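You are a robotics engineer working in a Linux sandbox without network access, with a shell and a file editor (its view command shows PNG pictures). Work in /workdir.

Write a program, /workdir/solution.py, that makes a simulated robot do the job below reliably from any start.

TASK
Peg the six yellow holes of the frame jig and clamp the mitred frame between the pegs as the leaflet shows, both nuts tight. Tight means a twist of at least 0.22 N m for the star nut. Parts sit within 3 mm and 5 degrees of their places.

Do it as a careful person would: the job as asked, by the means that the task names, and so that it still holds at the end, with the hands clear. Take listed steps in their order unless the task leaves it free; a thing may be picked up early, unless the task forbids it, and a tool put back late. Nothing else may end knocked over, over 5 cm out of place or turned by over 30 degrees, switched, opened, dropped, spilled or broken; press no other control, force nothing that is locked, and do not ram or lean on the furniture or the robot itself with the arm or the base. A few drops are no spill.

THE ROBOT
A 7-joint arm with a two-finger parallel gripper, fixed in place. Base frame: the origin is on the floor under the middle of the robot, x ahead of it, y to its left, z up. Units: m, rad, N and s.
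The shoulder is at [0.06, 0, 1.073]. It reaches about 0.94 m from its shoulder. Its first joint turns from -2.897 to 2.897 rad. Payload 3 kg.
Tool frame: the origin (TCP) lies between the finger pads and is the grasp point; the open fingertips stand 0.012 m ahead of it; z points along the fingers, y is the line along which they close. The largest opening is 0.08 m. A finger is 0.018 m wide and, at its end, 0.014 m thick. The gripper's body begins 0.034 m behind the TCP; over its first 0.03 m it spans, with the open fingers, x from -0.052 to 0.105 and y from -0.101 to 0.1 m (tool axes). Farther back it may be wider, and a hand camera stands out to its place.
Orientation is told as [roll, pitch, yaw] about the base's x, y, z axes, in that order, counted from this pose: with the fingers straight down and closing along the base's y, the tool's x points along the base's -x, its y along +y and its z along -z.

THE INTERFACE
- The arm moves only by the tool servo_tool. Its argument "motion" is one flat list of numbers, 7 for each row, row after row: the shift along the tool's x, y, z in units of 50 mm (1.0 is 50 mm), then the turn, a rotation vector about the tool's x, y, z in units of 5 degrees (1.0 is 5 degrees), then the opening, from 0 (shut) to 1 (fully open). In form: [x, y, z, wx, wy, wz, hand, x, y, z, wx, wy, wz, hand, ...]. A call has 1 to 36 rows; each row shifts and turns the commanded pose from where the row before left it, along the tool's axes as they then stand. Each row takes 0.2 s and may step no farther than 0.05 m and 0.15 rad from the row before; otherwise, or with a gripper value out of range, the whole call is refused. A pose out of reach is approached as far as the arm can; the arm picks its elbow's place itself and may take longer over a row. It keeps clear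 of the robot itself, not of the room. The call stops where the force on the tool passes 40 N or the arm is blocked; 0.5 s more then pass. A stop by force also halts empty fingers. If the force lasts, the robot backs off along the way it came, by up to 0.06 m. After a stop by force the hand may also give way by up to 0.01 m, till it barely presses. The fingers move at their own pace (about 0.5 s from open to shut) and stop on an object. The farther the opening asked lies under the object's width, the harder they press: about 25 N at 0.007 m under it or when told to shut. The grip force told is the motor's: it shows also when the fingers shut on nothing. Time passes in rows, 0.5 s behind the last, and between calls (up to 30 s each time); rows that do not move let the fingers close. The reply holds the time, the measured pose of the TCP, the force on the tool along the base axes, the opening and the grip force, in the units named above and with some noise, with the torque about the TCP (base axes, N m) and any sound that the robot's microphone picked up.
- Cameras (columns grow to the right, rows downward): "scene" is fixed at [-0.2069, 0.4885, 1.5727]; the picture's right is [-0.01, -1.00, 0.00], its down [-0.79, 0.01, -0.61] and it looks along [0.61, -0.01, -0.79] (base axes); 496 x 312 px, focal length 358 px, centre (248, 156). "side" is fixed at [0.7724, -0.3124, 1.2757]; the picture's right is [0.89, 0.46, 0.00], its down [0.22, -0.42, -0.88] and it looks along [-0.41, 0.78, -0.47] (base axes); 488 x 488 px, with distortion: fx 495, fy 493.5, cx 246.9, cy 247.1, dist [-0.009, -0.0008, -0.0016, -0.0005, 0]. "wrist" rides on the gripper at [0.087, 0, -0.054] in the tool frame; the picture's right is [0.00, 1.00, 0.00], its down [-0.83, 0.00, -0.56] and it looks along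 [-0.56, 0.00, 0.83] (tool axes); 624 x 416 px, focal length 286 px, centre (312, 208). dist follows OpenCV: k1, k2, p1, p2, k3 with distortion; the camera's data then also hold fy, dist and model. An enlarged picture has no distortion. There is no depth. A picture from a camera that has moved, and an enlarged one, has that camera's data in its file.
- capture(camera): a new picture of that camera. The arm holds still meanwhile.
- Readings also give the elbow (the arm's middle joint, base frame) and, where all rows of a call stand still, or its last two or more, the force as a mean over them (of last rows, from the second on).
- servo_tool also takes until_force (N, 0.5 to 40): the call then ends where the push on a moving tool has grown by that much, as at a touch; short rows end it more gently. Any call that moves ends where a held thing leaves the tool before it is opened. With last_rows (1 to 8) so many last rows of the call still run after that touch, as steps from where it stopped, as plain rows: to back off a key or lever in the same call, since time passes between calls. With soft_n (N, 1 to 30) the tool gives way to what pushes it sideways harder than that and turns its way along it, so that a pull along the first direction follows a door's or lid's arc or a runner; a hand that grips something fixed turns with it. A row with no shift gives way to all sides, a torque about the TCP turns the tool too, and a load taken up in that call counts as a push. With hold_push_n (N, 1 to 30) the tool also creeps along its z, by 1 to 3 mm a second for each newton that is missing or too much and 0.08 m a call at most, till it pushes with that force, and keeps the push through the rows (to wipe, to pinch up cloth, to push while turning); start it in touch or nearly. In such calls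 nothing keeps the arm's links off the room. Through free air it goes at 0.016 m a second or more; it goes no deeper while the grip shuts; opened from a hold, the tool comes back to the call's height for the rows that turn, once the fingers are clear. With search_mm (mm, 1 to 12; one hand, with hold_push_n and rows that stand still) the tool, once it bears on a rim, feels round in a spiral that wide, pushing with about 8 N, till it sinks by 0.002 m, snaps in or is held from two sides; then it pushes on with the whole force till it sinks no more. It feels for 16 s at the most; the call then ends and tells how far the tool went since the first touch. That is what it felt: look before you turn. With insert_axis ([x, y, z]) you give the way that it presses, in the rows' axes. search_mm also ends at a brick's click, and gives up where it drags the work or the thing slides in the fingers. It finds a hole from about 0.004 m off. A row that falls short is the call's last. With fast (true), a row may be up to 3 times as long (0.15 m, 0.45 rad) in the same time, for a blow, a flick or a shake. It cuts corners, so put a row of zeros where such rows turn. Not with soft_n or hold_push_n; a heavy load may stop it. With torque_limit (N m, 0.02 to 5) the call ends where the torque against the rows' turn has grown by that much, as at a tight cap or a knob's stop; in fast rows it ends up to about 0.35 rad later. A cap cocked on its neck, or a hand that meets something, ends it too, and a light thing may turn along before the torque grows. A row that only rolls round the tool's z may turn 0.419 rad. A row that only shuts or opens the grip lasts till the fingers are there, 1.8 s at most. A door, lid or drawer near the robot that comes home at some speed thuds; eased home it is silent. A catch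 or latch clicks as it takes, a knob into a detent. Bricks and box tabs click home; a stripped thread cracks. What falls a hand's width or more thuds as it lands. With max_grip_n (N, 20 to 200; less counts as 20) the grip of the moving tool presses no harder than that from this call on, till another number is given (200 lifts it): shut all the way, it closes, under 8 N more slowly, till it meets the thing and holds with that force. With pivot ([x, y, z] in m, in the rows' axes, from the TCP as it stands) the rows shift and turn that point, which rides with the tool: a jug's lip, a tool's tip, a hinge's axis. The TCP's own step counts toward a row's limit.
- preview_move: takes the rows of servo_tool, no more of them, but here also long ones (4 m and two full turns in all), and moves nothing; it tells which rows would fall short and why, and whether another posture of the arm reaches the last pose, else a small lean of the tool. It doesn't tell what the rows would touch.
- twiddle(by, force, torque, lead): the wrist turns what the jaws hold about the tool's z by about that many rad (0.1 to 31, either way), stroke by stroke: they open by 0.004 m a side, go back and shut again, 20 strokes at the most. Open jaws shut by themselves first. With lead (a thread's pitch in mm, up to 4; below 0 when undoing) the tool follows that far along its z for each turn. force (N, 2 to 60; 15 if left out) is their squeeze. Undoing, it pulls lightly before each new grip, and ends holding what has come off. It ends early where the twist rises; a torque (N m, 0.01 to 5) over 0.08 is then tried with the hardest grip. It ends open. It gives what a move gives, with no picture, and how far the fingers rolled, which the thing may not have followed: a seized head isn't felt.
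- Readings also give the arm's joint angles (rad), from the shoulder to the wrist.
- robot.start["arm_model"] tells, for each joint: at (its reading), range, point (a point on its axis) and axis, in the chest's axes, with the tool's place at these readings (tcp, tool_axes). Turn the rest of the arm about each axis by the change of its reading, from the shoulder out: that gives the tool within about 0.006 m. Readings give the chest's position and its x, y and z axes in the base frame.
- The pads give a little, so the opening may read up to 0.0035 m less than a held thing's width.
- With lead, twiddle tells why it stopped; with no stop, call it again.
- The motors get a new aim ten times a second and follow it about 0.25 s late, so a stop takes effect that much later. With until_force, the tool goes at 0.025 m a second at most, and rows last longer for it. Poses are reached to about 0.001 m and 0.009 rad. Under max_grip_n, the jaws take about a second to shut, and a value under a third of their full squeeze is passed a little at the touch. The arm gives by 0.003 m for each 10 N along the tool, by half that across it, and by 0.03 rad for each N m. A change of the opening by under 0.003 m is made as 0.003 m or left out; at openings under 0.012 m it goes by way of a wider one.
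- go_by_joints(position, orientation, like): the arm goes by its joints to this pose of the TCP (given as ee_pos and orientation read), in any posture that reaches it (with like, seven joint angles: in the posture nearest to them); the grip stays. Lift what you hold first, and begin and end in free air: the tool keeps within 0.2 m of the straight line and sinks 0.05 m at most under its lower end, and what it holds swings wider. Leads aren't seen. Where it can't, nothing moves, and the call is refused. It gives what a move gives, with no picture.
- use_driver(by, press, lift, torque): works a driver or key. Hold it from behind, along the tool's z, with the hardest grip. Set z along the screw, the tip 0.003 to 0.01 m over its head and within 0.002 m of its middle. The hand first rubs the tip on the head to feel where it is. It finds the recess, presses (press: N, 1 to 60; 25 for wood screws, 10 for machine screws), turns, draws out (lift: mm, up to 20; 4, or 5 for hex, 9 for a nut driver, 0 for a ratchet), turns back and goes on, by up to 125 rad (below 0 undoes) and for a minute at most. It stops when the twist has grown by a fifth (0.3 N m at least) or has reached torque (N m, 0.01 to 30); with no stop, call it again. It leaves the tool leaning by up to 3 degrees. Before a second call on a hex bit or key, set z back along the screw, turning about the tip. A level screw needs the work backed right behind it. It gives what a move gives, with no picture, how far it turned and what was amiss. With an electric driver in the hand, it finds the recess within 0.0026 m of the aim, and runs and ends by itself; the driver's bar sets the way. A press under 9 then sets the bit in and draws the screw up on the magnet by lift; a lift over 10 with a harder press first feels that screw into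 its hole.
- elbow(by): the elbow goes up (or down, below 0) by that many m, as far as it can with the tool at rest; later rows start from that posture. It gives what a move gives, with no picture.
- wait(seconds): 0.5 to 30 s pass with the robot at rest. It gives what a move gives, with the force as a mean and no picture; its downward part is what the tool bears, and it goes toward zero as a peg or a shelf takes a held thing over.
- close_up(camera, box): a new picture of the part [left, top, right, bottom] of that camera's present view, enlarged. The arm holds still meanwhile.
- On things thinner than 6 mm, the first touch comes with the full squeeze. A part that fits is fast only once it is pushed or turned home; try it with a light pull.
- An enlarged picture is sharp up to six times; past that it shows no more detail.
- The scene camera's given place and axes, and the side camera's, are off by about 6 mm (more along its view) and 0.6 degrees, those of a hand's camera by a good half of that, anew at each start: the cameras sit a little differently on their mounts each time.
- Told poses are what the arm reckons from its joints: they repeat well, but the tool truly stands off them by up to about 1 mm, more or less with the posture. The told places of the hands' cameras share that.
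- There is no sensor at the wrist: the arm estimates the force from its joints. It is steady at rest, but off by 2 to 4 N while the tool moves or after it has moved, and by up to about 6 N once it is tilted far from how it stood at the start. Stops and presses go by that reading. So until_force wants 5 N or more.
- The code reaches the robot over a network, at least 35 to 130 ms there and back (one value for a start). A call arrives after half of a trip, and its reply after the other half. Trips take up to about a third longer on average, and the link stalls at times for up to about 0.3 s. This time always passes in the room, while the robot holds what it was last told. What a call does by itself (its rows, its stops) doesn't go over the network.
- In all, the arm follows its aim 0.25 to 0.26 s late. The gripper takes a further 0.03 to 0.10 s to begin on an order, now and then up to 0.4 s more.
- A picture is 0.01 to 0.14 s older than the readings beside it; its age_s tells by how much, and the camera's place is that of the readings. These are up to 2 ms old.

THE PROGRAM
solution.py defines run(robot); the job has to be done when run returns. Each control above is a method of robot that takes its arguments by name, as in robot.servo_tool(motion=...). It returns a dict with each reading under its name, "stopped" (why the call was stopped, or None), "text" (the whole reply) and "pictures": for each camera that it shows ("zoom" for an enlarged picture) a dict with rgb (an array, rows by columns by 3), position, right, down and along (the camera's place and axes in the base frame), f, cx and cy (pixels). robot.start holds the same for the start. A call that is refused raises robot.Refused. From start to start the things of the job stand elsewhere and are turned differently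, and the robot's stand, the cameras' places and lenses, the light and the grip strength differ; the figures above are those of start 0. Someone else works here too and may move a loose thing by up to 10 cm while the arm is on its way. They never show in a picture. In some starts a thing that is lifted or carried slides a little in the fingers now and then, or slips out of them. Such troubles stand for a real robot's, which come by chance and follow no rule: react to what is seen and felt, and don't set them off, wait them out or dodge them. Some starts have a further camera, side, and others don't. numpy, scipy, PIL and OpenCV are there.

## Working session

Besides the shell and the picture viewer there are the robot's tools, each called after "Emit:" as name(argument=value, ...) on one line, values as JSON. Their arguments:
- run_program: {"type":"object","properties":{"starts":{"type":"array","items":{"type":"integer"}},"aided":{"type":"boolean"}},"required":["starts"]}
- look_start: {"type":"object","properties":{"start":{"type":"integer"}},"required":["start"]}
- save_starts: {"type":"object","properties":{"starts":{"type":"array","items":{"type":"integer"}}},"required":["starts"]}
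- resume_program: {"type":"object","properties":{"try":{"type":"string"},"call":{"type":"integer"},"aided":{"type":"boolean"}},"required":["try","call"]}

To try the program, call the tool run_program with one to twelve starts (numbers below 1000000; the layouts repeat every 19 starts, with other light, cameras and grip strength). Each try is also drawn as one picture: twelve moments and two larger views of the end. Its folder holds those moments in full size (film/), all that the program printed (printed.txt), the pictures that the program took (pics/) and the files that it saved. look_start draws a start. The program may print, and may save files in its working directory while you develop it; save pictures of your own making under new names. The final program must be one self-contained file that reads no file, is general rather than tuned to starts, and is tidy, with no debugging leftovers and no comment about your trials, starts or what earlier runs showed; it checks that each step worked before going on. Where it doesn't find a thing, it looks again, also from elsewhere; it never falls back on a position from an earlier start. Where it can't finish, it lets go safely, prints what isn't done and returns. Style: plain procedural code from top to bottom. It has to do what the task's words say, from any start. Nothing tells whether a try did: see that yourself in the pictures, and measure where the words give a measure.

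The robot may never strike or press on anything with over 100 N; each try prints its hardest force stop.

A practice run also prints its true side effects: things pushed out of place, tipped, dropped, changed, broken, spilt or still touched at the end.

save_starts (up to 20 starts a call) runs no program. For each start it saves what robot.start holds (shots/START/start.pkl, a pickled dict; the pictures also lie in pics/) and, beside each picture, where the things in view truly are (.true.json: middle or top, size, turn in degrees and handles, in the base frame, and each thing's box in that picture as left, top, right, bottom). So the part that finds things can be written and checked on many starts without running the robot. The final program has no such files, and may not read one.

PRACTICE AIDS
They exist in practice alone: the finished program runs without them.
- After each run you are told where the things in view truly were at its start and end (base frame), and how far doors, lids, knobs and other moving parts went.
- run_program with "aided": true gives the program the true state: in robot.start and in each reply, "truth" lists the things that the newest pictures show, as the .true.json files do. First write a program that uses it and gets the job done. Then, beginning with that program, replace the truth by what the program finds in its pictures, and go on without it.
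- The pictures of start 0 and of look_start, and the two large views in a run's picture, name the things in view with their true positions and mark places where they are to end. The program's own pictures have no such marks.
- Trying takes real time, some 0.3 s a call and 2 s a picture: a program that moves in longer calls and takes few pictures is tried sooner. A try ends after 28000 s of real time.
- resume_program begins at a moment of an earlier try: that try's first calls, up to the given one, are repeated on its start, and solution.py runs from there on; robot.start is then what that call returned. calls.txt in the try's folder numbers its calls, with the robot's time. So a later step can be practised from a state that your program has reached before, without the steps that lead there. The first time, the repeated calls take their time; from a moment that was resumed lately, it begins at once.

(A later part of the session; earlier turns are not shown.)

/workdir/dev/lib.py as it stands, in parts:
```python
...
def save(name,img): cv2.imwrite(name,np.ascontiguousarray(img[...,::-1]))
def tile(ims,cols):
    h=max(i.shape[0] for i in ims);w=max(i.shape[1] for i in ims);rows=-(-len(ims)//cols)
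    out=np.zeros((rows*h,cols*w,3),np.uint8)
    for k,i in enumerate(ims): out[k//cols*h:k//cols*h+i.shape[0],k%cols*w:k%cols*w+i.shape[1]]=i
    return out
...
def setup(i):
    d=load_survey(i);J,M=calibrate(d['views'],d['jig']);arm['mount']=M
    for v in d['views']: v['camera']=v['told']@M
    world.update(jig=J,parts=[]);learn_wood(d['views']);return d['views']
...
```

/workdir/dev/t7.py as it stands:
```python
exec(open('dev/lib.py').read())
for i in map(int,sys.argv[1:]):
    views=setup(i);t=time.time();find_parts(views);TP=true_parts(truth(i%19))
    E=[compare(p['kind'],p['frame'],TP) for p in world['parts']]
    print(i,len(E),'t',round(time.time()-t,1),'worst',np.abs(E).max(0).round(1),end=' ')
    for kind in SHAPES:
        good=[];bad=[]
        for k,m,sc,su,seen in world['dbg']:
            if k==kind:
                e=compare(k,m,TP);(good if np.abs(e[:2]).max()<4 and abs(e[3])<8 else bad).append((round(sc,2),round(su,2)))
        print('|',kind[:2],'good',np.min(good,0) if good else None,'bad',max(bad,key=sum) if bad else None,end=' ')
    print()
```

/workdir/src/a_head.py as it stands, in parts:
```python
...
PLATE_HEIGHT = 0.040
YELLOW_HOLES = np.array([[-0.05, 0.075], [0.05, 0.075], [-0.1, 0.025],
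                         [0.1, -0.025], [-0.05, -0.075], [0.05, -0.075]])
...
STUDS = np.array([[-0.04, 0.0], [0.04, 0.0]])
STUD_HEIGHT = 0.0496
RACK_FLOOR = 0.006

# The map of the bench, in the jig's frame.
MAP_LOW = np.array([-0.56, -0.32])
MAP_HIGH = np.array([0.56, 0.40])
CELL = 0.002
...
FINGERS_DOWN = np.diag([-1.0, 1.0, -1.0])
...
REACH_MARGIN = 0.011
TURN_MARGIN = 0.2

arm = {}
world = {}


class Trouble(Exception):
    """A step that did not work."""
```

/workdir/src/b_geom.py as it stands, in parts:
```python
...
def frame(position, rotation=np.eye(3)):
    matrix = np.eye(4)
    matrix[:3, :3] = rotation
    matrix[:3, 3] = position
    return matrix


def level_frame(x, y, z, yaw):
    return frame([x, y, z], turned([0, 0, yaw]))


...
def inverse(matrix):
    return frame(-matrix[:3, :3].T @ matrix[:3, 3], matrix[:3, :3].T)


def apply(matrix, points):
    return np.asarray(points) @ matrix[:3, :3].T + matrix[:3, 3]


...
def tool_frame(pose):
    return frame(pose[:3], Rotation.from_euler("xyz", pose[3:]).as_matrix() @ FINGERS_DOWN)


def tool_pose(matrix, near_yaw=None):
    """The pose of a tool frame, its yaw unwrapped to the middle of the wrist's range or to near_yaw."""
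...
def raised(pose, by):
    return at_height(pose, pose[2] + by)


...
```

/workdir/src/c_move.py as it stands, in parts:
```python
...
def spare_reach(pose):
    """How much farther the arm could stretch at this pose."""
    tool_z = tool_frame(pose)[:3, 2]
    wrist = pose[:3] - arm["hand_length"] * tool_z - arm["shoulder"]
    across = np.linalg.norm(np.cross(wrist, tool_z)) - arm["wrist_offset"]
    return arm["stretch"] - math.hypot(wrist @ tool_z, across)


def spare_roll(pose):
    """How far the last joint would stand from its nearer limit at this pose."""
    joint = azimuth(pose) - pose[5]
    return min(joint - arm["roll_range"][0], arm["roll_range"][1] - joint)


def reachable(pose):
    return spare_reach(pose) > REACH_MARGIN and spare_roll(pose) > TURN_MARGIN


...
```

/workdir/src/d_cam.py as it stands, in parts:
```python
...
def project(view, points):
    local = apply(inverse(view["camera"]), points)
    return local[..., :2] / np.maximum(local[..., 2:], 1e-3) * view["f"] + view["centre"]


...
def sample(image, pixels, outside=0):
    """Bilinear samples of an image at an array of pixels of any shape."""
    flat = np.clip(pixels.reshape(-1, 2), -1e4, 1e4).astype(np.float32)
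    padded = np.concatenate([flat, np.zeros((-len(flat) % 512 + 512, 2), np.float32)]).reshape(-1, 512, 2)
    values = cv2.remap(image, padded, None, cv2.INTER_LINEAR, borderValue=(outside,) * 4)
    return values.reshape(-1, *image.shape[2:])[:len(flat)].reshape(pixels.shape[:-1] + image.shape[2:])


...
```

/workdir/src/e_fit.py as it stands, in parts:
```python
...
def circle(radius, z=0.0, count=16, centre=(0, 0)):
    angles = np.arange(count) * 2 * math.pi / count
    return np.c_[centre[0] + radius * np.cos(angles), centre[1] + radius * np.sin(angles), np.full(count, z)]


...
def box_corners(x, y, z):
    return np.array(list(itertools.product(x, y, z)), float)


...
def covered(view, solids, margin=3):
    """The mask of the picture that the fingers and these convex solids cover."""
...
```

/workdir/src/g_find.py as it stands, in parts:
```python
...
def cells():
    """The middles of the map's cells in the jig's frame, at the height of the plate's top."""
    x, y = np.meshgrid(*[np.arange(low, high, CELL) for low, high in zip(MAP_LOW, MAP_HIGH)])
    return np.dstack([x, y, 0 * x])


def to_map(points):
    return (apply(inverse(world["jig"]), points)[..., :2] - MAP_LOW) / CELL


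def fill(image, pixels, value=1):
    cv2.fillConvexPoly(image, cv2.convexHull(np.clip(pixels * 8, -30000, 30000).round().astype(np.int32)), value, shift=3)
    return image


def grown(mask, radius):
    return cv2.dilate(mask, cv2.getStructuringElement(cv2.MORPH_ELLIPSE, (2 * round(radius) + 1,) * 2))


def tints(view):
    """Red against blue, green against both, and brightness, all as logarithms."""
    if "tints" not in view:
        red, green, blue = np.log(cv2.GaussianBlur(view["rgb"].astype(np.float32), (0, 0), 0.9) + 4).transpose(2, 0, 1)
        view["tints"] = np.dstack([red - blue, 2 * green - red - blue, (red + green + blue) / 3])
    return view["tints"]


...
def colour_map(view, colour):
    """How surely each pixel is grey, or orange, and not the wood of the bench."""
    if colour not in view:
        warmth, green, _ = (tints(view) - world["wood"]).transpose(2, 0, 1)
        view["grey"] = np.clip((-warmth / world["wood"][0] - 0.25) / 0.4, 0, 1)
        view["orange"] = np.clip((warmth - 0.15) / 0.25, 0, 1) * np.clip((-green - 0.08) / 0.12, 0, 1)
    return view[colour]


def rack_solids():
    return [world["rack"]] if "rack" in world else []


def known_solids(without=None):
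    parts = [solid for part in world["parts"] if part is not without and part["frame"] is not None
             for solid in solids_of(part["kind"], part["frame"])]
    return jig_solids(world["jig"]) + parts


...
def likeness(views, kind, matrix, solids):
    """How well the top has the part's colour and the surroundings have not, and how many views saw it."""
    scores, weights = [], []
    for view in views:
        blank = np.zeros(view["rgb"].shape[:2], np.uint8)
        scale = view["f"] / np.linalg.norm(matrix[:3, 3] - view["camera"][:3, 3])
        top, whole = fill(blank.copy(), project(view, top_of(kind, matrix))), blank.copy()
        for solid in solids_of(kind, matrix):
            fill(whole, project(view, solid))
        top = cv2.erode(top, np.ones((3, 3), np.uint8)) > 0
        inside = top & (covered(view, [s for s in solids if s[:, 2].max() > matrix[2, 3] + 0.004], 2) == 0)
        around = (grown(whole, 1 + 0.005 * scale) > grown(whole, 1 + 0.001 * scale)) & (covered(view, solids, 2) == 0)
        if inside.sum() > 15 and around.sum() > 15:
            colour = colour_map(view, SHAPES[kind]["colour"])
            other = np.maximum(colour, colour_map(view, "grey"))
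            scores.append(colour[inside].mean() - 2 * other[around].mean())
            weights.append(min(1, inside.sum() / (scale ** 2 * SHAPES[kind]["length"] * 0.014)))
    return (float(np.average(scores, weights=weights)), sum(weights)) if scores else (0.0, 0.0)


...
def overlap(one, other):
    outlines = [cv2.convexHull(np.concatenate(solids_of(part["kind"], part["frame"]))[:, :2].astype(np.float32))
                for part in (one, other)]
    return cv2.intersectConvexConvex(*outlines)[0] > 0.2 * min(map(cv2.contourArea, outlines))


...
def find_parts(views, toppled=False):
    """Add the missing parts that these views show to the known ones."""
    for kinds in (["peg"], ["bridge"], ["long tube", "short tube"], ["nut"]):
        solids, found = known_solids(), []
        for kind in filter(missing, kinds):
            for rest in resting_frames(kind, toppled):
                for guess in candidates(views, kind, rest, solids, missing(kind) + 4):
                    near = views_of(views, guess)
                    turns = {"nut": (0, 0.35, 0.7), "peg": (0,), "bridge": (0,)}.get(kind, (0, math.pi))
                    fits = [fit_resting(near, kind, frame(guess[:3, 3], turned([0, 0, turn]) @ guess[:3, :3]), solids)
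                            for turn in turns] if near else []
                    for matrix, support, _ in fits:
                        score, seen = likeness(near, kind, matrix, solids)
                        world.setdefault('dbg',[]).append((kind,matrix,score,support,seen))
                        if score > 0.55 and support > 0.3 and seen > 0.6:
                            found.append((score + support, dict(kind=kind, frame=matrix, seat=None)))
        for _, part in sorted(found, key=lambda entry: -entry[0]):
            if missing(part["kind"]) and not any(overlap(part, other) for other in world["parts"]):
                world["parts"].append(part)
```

View /workdir/v.png

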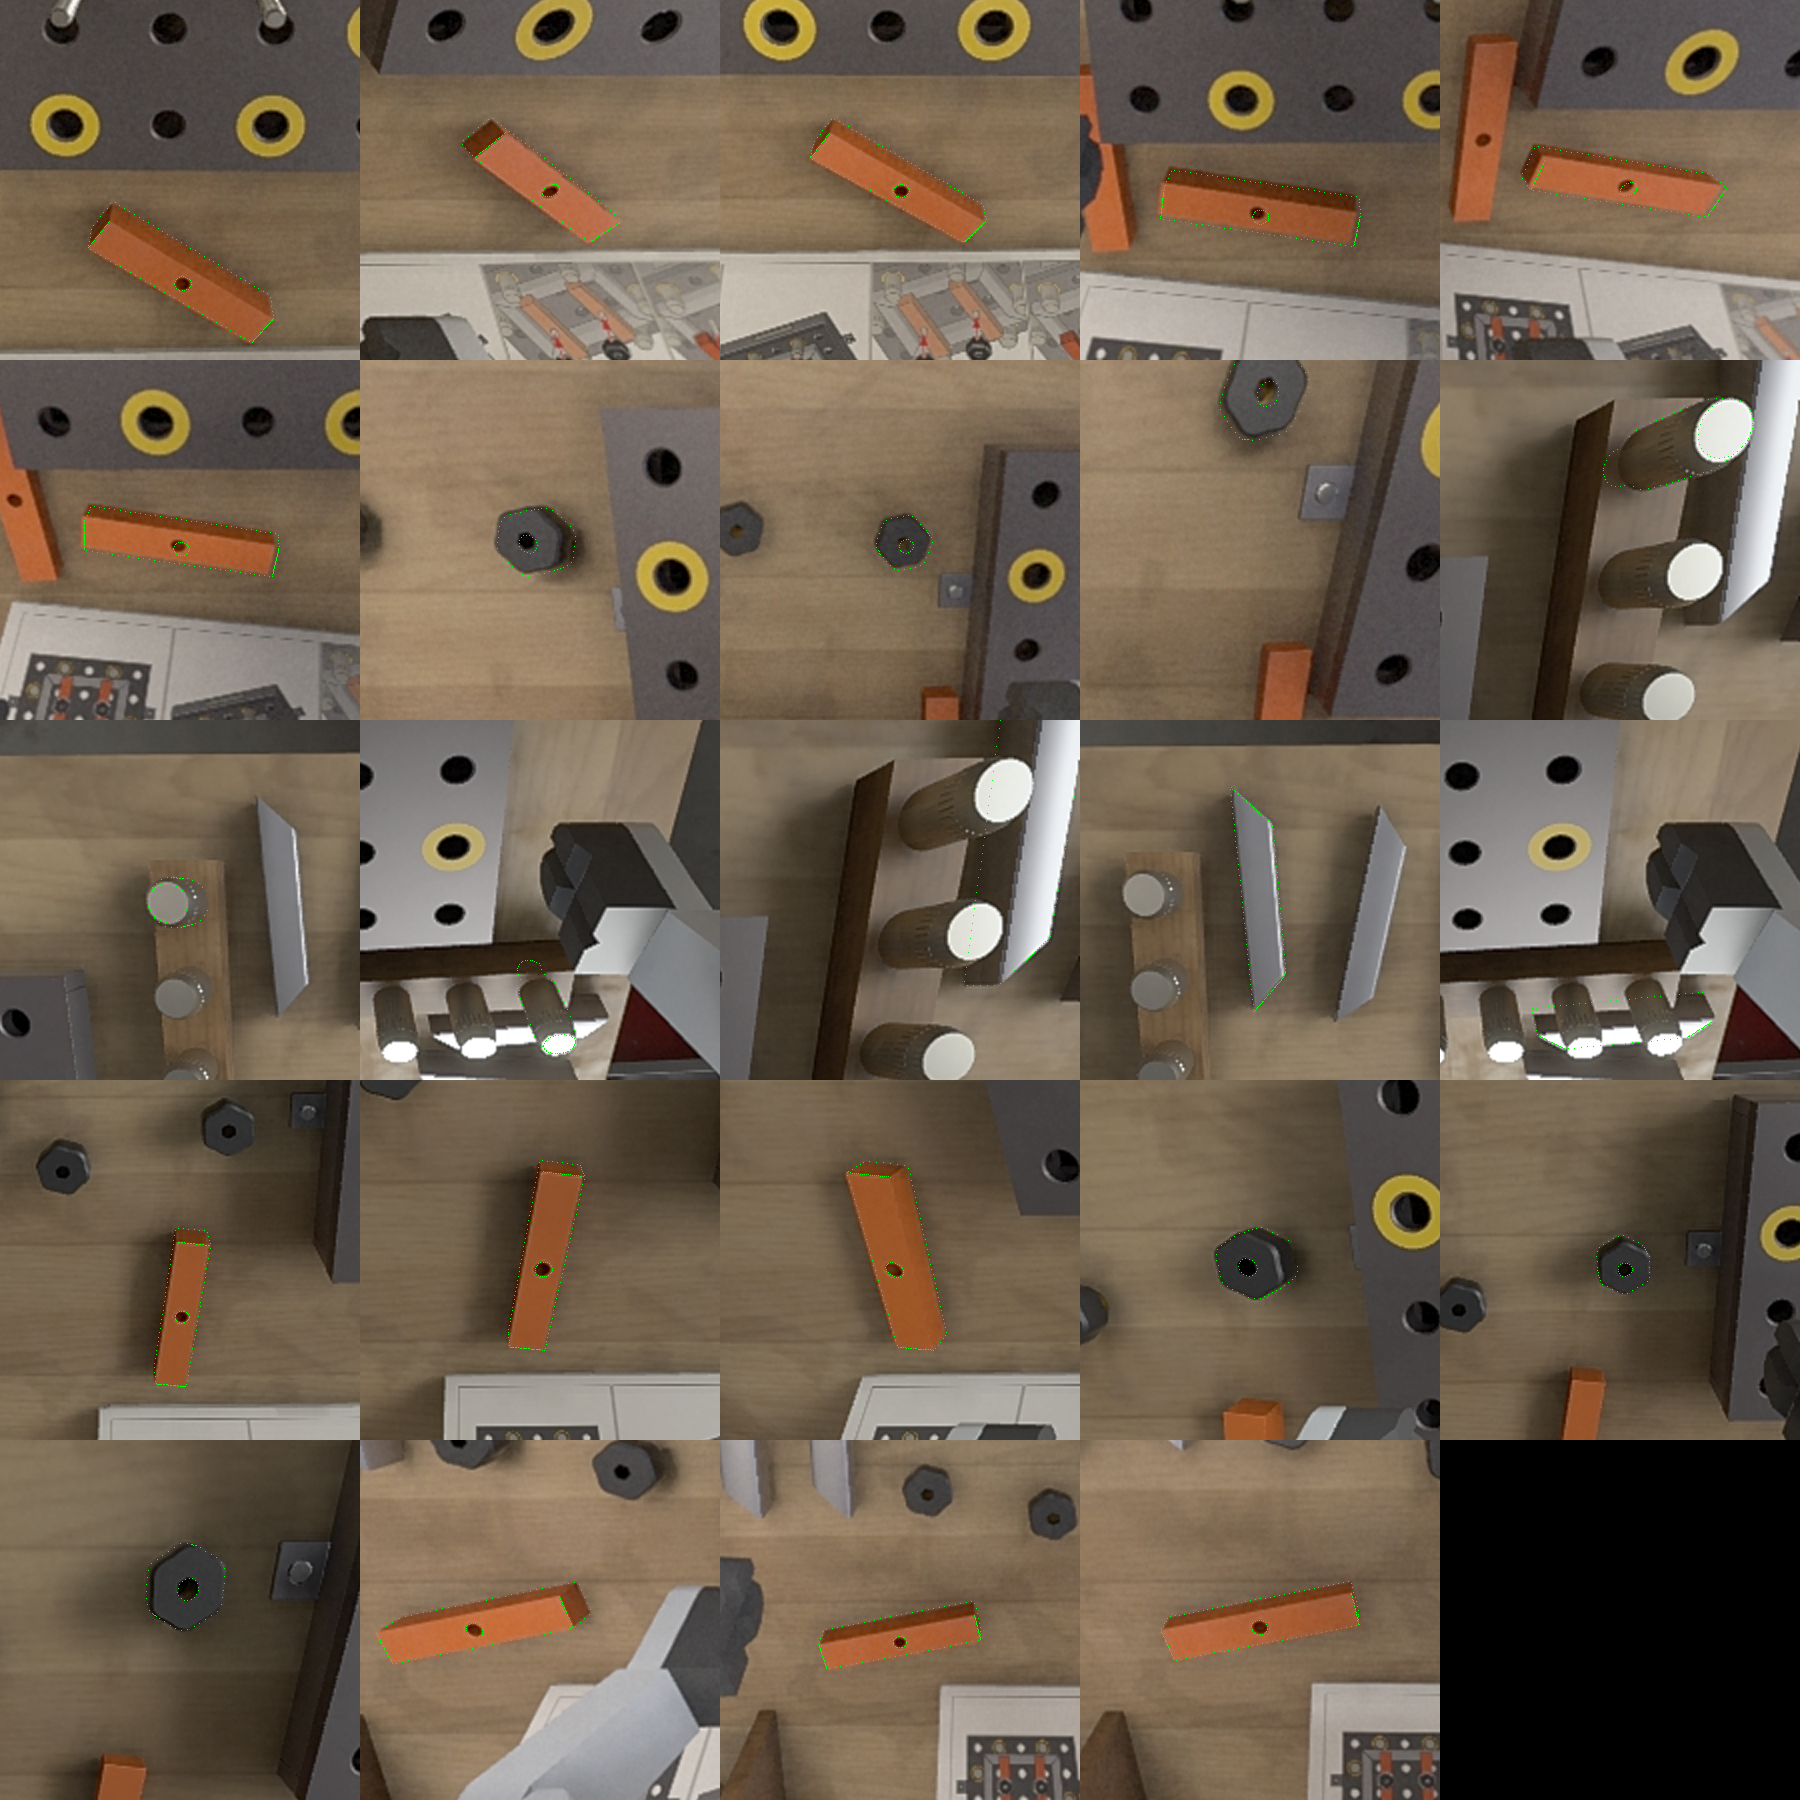

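```bash
cd /workdir; python - <<'EOF'
s=open('src/g_find.py').read()
s=s.replace('''view["orange"] = np.clip((warmth - 0.15) / 0.25, 0, 1) * np.clip((-green - 0.08) / 0.12, 0, 1)''','''view["orange"] = np.clip(((warmth - green) / 2 - 0.17) / 0.14, 0, 1)''')
s=s.replace('''[:, :2].astype(np.float32))
                for part''','''[:, :2].astype(np.float32) * 1000)
                for part''')
s=s.replace('''    return (float(np.average(scores, weights=weights)), sum(weights)) if scores else (0.0, 0.0)''','''    if not scores:
        return 0.0, 0.0
    return float(np.average(scores, weights=weights * np.exp(2 * np.array(scores)))), sum(weights)''')
open('src/g_find.py','w').write(s)
EOF
python dev/t7.py 0 1 2 3 4 5 6 7 8 9 | sed 's/np.float64//g'
```

```text
0 14 t 4.9 worst [0.5 0.7 0.9 3.1] | pe good [0.95 0.76] bad (0.47, 0.4) | lo good [0.99 0.82] bad (0.9, 0.58) | sh good [0.97 0.76] bad (0.85, 0.75) | br good [1.   0.72] bad (0.39, 0.28) | nu good [0.94 0.87] bad (0.94, 0.83) 
1 14 t 4.7 worst [0.9 1.4 0.9 1.3] | pe good [0.88 0.8 ] bad (0.48, 0.32) | lo good [0.99 0.79] bad (0.83, 0.47) | sh good [0.97 0.8 ] bad (0.88, 0.74) | br good [0.97 0.83] bad None | nu good [0.91 0.91] bad (0.92, 0.94) 
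2 14 t 5.2 worst [2.1 2.7 1.1 3.5] | pe good [0.86 0.75] bad (0.53, 0.46) | lo good [0.91 0.73] bad (0.87, 0.48) | sh good [0.96 0.72] bad (0.81, 0.59) | br good [0.95 0.87] bad None | nu good [0.92 0.84] bad (0.91, 0.71) 
3 14 t 5.1 worst [2.2 2.  1.8 0.7] | pe good [0.91 0.78] bad (0.51, 0.3) | lo good [0.99 0.76] bad (0.83, 0.56) | sh good [0.96 0.76] bad (0.86, 0.65) | br good [1.   0.95] bad None | nu good [0.88 0.84] bad (0.89, 0.79) 
4 14 t 5.2 worst [1.5 1.1 1.  0.8] | pe good [0.9  0.73] bad (0.53, 0.43) | lo good [0.99 0.71] bad (0.88, 0.64) | sh good [0.97 0.68] bad (0.88, 0.67) | br good [0.98 0.88] bad None | nu good [0.93 0.89] bad (0.95, 0.94) 
5 14 t 5.0 worst [1.4 1.  0.5 1.3] | pe good [0.81 0.74] bad (0.5, 0.32) | lo good [0.98 0.81] bad (0.9, 0.52) | sh good [0.95 0.75] bad (0.8, 0.68) | br good [1.   0.87] bad None | nu good [0.96 0.91] bad (0.95, 0.88) 
6 14 t 5.2 worst [0.9 0.9 1.  3.9] | pe good [0.88 0.82] bad (0.51, 0.5) | lo good [1.   0.86] bad (0.9, 0.48) | sh good [0.99 0.79] bad (0.81, 0.72) | br good [1.   0.88] bad None | nu good [0.91 0.85] bad (0.54, 0.45) 
7 14 t 5.4 worst [1.4 1.4 0.9 4.9] | pe good [0.95 0.81] bad (0.53, 0.36) | lo good [0.98 0.87] bad (0.89, 0.6) | sh good [0.95 0.8 ] bad (0.82, 0.73) | br good [0.93 0.92] bad None | nu good [0.91 0.92] bad (0.92, 0.9) 
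8 14 t 4.9 worst [0.9 1.  0.7 3. ] | pe good [0.92 0.79] bad (0.5, 0.46) | lo good [0.9  0.76] bad (0.83, 0.48) | sh good [0.88 0.86] bad (0.74, 0.71) | br good [1.   0.85] bad None | nu good [0.93 0.93] bad (0.93, 0.85) 
9 14 t 4.8 worst [1.5 1.4 0.7 2.1] | pe good [0.83 0.75] bad (0.53, 0.48) | lo good [0.99 0.69] bad (0.83, 0.52) | sh good [0.99 0.71] bad (0.79, 0.58) | br good [1.   0.85] bad None | nu good [0.88 0.94] bad (0.89, 0.78) 
```

```bash
cd /workdir; cat > src/h_plan.py <<'EOF'


# ---------------------------------------------------------------- room for the hand
# Heights on the map count from the top of the jig's plate.

def learn_rack():
    """The pegs' rack, as a bar under the row of pegs."""
    row = np.array([part["frame"][:3, 3] for part in world["parts"] if part["kind"] == "peg"])
    if len(row) >= 2:
        along = np.linalg.svd(row[:, :2] - row[:, :2].mean(0))[2][0]
        bar = level_frame(*row[:, :2].mean(0), world["jig"][2, 3] - PLATE_HEIGHT, math.atan2(along[1], along[0]))
        ends = apply(inverse(bar), row)[:, 0]
        world["rack"] = apply(bar, box_corners((ends.min() - 0.024, ends.max() + 0.024), (-0.02, 0.02), (0, RACK_HEIGHT)))


def learn_clutter(views):
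    """How high other things can stand at most: up to where some view sees the bare bench behind them."""
    grid, solids, states = cells(), known_solids() + rack_solids(), []
    for view in views:
        warmth, _, brightness = (tints(view) - world["wood"]).transpose(2, 0, 1)
        odd = (colour_map(view, "grey") > 0.5) | (colour_map(view, "orange") > 0.5) | ((warmth > 0.1) & (brightness < -0.5))
        states.append(np.where(covered(view, solids, 4), 2, odd * (1 - 0.1 * (brightness > 0.3))).astype(np.float32))

    def state_at(height):
        points = apply(world["jig"], grid + [0, 0, height - PLATE_HEIGHT])
        return np.min([sample(state, project(view, points), 2) for view, state in zip(views, states)], 0)

    ground, kernel = state_at(0), np.ones((3, 3), np.uint8)
    wood = cv2.morphologyEx((ground < 0.3).astype(np.uint8), cv2.MORPH_OPEN, kernel, iterations=5)
    world["bench"] = fill(np.zeros_like(wood), np.argwhere(wood)[:, ::-1].astype(float))
    standing = (ground > 0.5) & (ground < 1.01) & ((world["bench"] > 0) | (grid[..., 1] > 0))
    standing = cv2.morphologyEx(standing.astype(np.uint8), cv2.MORPH_OPEN, kernel) > 0
    blobs, count = ndimage.label(standing)
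    clutter = np.zeros(ground.shape, np.float32)
    for height in np.arange(0.01, 0.27, 0.01):
        clutter[standing] = height
        standing &= state_at(height) > 0.5
    world["leaflets"] = np.zeros_like(clutter)
    for blob in (blobs == label for label in range(1, count + 1)):
        if blob.sum() * CELL ** 2 > 0.006 and (ground[blob] < 0.95).mean() > 0.4:
            behind = np.maximum.accumulate(blob, axis=0)
            world["leaflets"] = np.maximum(world["leaflets"], np.minimum(behind.cumsum(0) * CELL * LEAFLET_SLOPE, 0.27))
            clutter[behind] = 0
    world["clutter"] = clutter


def height_maps(without=None, extra=()):
    """Heights of what is known to stand about, with a narrow and a wide margin, and of what may stand about."""
    known = (world["leaflets"] - PLATE_HEIGHT).astype(np.float32)
    for solid in [*known_solids(without), *rack_solids(), *extra]:
        known = np.maximum(known, fill(np.full_like(known, -1), to_map(solid), solid[:, 2].max() - world["jig"][2, 3]))
    return grown(known, 1), grown(known, 4), grown(world["clutter"], 1) - PLATE_HEIGHT


def box_surface(x, y, z, spacing=0.005):
    axes = [np.linspace(*ends, math.ceil(abs(ends[1] - ends[0]) / spacing) + 1) for ends in (x, y, z)]
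    points = np.array(list(itertools.product(*axes)))
    return points[np.isin(points[:, 0], x) | np.isin(points[:, 1], y) | (points[:, 2] == max(z))]


def hand_body():
    shell = box_surface((-0.021, 0.021), (-0.102, 0.102), (-0.105, -0.034), 0.006)
    shell[:, 0] *= np.interp(shell[:, 2], [-0.075, -0.034], [1.55, 1])
    wrist = [circle(0.055, z, 24) for z in np.arange(-0.26, -0.1, 0.015)]
    return np.concatenate([shell, *wrist, box_surface((0.07, 0.105), (-0.02, 0.02), (-0.07, -0.036), 0.007),
                           box_surface((-0.052, 0.07), (-0.02, 0.02), (-0.09, -0.06), 0.008)])


HAND_BODY = hand_body()
FINGER = box_surface((-0.009, 0.009), (0, 0.014), (-0.034, 0.012), 0.0045)
FINGER[:, 1] *= np.interp(FINGER[:, 2], [-0.034, 0.012], [1.9, 1])


def hand_points(opening):
    finger = FINGER + [0, opening / 2, 0]
    return np.concatenate([HAND_BODY, finger, finger * [1, -1, 1]])


def crowding(points, maps):
    """A cost for points of the hand or of its load being here; infinite where they would hit a known thing."""
    local = apply(inverse(world["jig"]), points)
    column, row = np.clip((local[:, :2] - MAP_LOW) / CELL, 0, np.array(maps[0].shape[::-1]) - 1).round().astype(int).T
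    narrow, wide, unsure = [(local[:, 2] - heights[row, column]).min() for heights in maps]
    if narrow < 0.0015:
        return math.inf
    return 0.6 * np.clip(-wide / 0.004, 0, 1) + 3 * np.clip(-unsure / 0.01, 0, 1) + 40 * max(0, -unsure)


def pose_cost(tool, opening, maps):
    pose = tool_pose(tool)
    if not (reachable(pose) and reachable(raised(pose, HOVER))):
        return math.inf
    return crowding(apply(tool, hand_points(opening)), maps) + 0.3 * (spare_reach(pose) < 0.02) + 0.2 * (spare_roll(pose) < 0.4)


# ---------------------------------------------------------------- choosing grips
# A grip is the tool's frame in the frame of the part.

def seat_frames(kind):
    """The places of this kind of part in the jig's frame."""
    if kind == "peg":
        return [level_frame(x, y, 0.008, 0) for x, y in YELLOW_HOLES]
    if kind == "long tube":
        return [level_frame(0, -0.052, 0.01, 0), level_frame(0, 0.052, 0.01, math.pi)]
    if kind == "short tube":
        return [level_frame(0.077, 0, 0.01, math.pi / 2), level_frame(-0.077, 0, 0.01, -math.pi / 2)]
    return [level_frame(x, y, 0.028 if kind == "bridge" else 0.047, math.pi / 2) for x, y in STUDS]


def spins(kind):
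    """The turns about its upright axis that leave a part looking the same."""
    count = {"peg": 24, "nut": 6, "bridge": 2}.get(kind, 1)
    return [level_frame(0, 0, 0, 2 * math.pi * k / count) for k in range(count)]


def free_seats(kind):
    taken = [part["seat"] for part in world["parts"] if part["kind"] == kind]
    return [seat for seat in range(SHAPES[kind]["count"]) if seat not in taken]


def grips(kind):
    """All ways to hold an upright part, each with its cost and whether it is fit for seating the part."""
    shape = SHAPES[kind]
    reach = max(0, shape["length"] / 2 - 0.026)
    shifts = np.arange(-(reach // 0.004), reach // 0.004 + 1) * 0.004
    turns = spins(kind) if kind in ("peg", "nut") else spins("bridge")
    for shift, turn, pitch in itertools.product(shifts, turns, (0, -0.12, 0.12, -0.25, 0.25, -0.4, -0.55, -0.7)):
        lowest = 0.012 * math.cos(pitch) + 0.009 * abs(math.sin(pitch))
        height = max(shape["height"] / 2 - GRIP_DEPTH[kind], lowest + 0.003 - shape["height"] / 2)
        grip = frame([shift, 0, height]) @ turn @ tool_frame([0, 0, 0, 0, pitch, 0])
        fit = abs(shift) <= SEATING_SHIFT[kind] and abs(pitch) <= SEATING_PITCH[kind]
        yield grip, (shift / 0.025) ** 2 + (pitch / 0.35) ** 2 + 0.1 * abs(pitch), fit


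def widest_opening(kind, tool, maps):
    """The opening with which to come down round a part, and the cost of that."""
    return min((pose_cost(tool, SHAPES[kind]["width"] + play, maps) + cost, SHAPES[kind]["width"] + play)
               for play, cost in ((0.016, 0), (0.010, 0.3), (0.006, 0.8)))[::-1]


def best_seat(kind, grip, maps):
    """The cost, the number and the frame (in the jig's) of the best free seat for a part that is held so."""
    options = []
    for seat in free_seats(kind)[:1 if kind == "peg" else None]:
        for spin in spins(kind)[::3 if kind == "peg" else 1]:
            place = seat_frames(kind)[seat] @ spin
            tool = world["jig"] @ place @ grip
            swing = abs(tool_pose(tool)[5] - arm["aim"][5])
            options.append((pose_cost(tool, SHAPES[kind]["width"] + RELEASE_PLAY, maps) + 0.03 * swing, seat, place))
    return min(options, key=lambda option: option[0])


def best_grip(part, maps, for_seating, seat_maps=None):
    """The cost, the grip and the opening of the best way to pick a part up, or None."""
    best = None
    for grip, cost, fit in sorted(grips(part["kind"]), key=lambda option: option[1]):
        if best and cost >= best[0]:
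            break
        if fit or not for_seating:
            tool = part["frame"] @ grip
            opening, extra = widest_opening(part["kind"], tool, maps)
            cost += extra + 0.03 * abs(tool_pose(tool)[5] - arm["aim"][5])
            if for_seating and cost < (best[0] if best else math.inf):
                cost += best_seat(part["kind"], grip, seat_maps or maps)[0]
            if cost < (best[0] if best else math.inf):
                best = cost, grip, opening
    return best
EOF
python - <<'EOF'
s=open('/workdir/src/a_head.py').read()
s=s.replace('''RACK_FLOOR = 0.006
''','''RACK_FLOOR = 0.006
RACK_HEIGHT = 0.024
LEAFLET_SLOPE = 2.0
''').replace('''TURN_MARGIN = 0.2
''','''TURN_MARGIN = 0.2
HOVER = 0.05
RELEASE_PLAY = 0.006

# How each kind of part is held: the TCP's depth under its top, and how far off its middle and how
# slanted a grip may be when the part goes to its seat.
GRIP_DEPTH = {"peg": 0.013, "long tube": 0.003, "short tube": 0.001, "bridge": 0.001, "nut": 0.006}
SEATING_SHIFT = {"peg": 0, "long tube": 0.021, "short tube": 0.013, "bridge": 0.021, "nut": 0}
SEATING_PITCH = {"peg": 0.4, "long tube": 0.4, "short tube": 0.25, "bridge": 0.55, "nut": 0}
''')
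open('/workdir/src/a_head.py','w').write(s)
s=open('/workdir/src/g_find.py').read()
s=s.replace("                        world.setdefault('dbg',[]).append((kind,matrix,score,support,seen))\n","")
open('/workdir/src/g_find.py','w').write(s)
EOF
cat >> dev/lib.py <<'EOF'
def describe(g):
    if g is None: return 'NONE'
    c,G,o=g;p=Rotation.from_matrix(G[:3,:3]@FINGERS_DOWN).as_euler('xyz');return f'c{c:.1f} s{G[0,3]*1000:.0f} p{p[1]:.2f} o{o*1000:.0f}'
def map_image():
    m=height_maps();im=np.dstack([(m[0]+0.04)*2500,(m[2]+0.04)*2500,world['bench']*90.]);return np.clip(im,0,255).astype(np.uint8)[::-1]
EOF
cat > dev/t9.py <<'EOF'
exec(open('dev/lib.py').read())
ims=[]
for i in map(int,sys.argv[1:]):
    views=setup(i);find_parts(views);t=time.time();learn_rack();learn_clutter(views);ims.append(map_image());print(i,end=': ')
    for kind in SHAPES:
        todo=[p for p in world['parts'] if p['kind']==kind]
        while todo:
            opts=[(best_grip(p,height_maps(p),True),p) for p in todo]
            g,p=min(opts,key=lambda o:o[0][0] if o[0] else 99)
            if g is None: print(kind[:2],'STAGE',(inverse(world['jig'])@p['frame'])[:2,3].round(2),describe(best_grip(p,height_maps(p),False)),end=' | ');seat=free_seats(kind)[0];pl=seat_frames(kind)[seat]
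            else:
                _,seat,pl=best_seat(kind,g[1],height_maps(p))
                if g[0]>0.9: print(kind[:2],describe(g),end=' | ')
            p['seat']=seat;p['frame']=world['jig']@pl;todo=[q for q in todo if q is not p]
    print(round(time.time()-t,1))
save('v.png',tile(ims,3))
EOF
python dev/t9.py 0 1 2 3 4 5 6 7 8 9
```

```text
0: lo c1.0 s0 p-0.12 o36 | sh STAGE [-0.34 -0.08] c0.1 s-4 p0.00 o36 | sh STAGE [-0.26 -0.03] c0.1 s4 p0.00 o36 | br c4.3 s0 p0.00 o38 | 4.9
1: lo c6.2 s0 p0.00 o36 | sh STAGE [-0.33 -0.14] c0.0 s0 p0.00 o36 | sh STAGE [-0.26 -0.12] c0.0 s0 p0.00 o36 | 4.6
2: lo c7.0 s0 p0.00 o36 | lo STAGE [-0.24  0.04] NONE | sh STAGE [-0.   -0.18] c2.1 s24 p0.25 o36 | sh STAGE [-0.3  -0.12] c0.0 s0 p0.00 o36 | br c1.0 s-4 p0.00 o38 | br STAGE [0.05 0.16] NONE | nu c3.7 s0 p0.00 o47 | 5.6
3: lo c0.9 s0 p0.00 o30 | sh STAGE [-0.28 -0.1 ] c0.0 s0 p0.00 o36 | sh STAGE [-0.07 -0.15] c0.1 s-8 p0.00 o36 | br STAGE [0.08 0.18] NONE | nu STAGE [0.2  0.16] c0.2 s0 p-0.12 o47 | 4.2
4: lo c3.8 s4 p0.00 o36 | lo STAGE [-0.04  0.19] NONE | sh STAGE [-0.08 -0.16] c0.6 s16 p-0.12 o36 | sh STAGE [-0.3 -0.1] c0.0 s0 p0.00 o36 | 4.8
5: lo c6.3 s8 p-0.25 o30 | lo STAGE [-0.26  0.16] c1.3 s-16 p-0.25 o36 | sh STAGE [-0.31 -0.12] c0.0 s0 p0.00 o36 | sh STAGE [-0.25 -0.13] c1.5 s4 p0.00 o26 | br c4.6 s-12 p-0.25 o38 | 4.2
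6: lo c4.2 s8 p-0.12 o36 | sh STAGE [-0.05 -0.16] NONE | sh STAGE [-0.32 -0.11] c0.0 s0 p0.00 o36 | br c1.0 s16 p-0.25 o38 | br c1.6 s-16 p0.25 o38 | 4.7
7: sh STAGE [-0.26 -0.13] c0.0 s0 p0.00 o36 | sh STAGE [-0.07 -0.17] c2.0 s-28 p0.12 o36 | 3.7
8: lo c6.1 s12 p0.00 o36 | sh STAGE [-0.27 -0.14] c0.0 s0 p0.00 o36 | sh STAGE [-0.33 -0.1 ] c0.0 s0 p0.00 o36 | br c4.3 s0 p0.00 o38 | 4.2
9: lo c6.2 s0 p0.00 o36 | sh STAGE [-0.27 -0.11] c0.0 s0 p0.00 o36 | sh STAGE [-0.07 -0.14] NONE | 4.4
```

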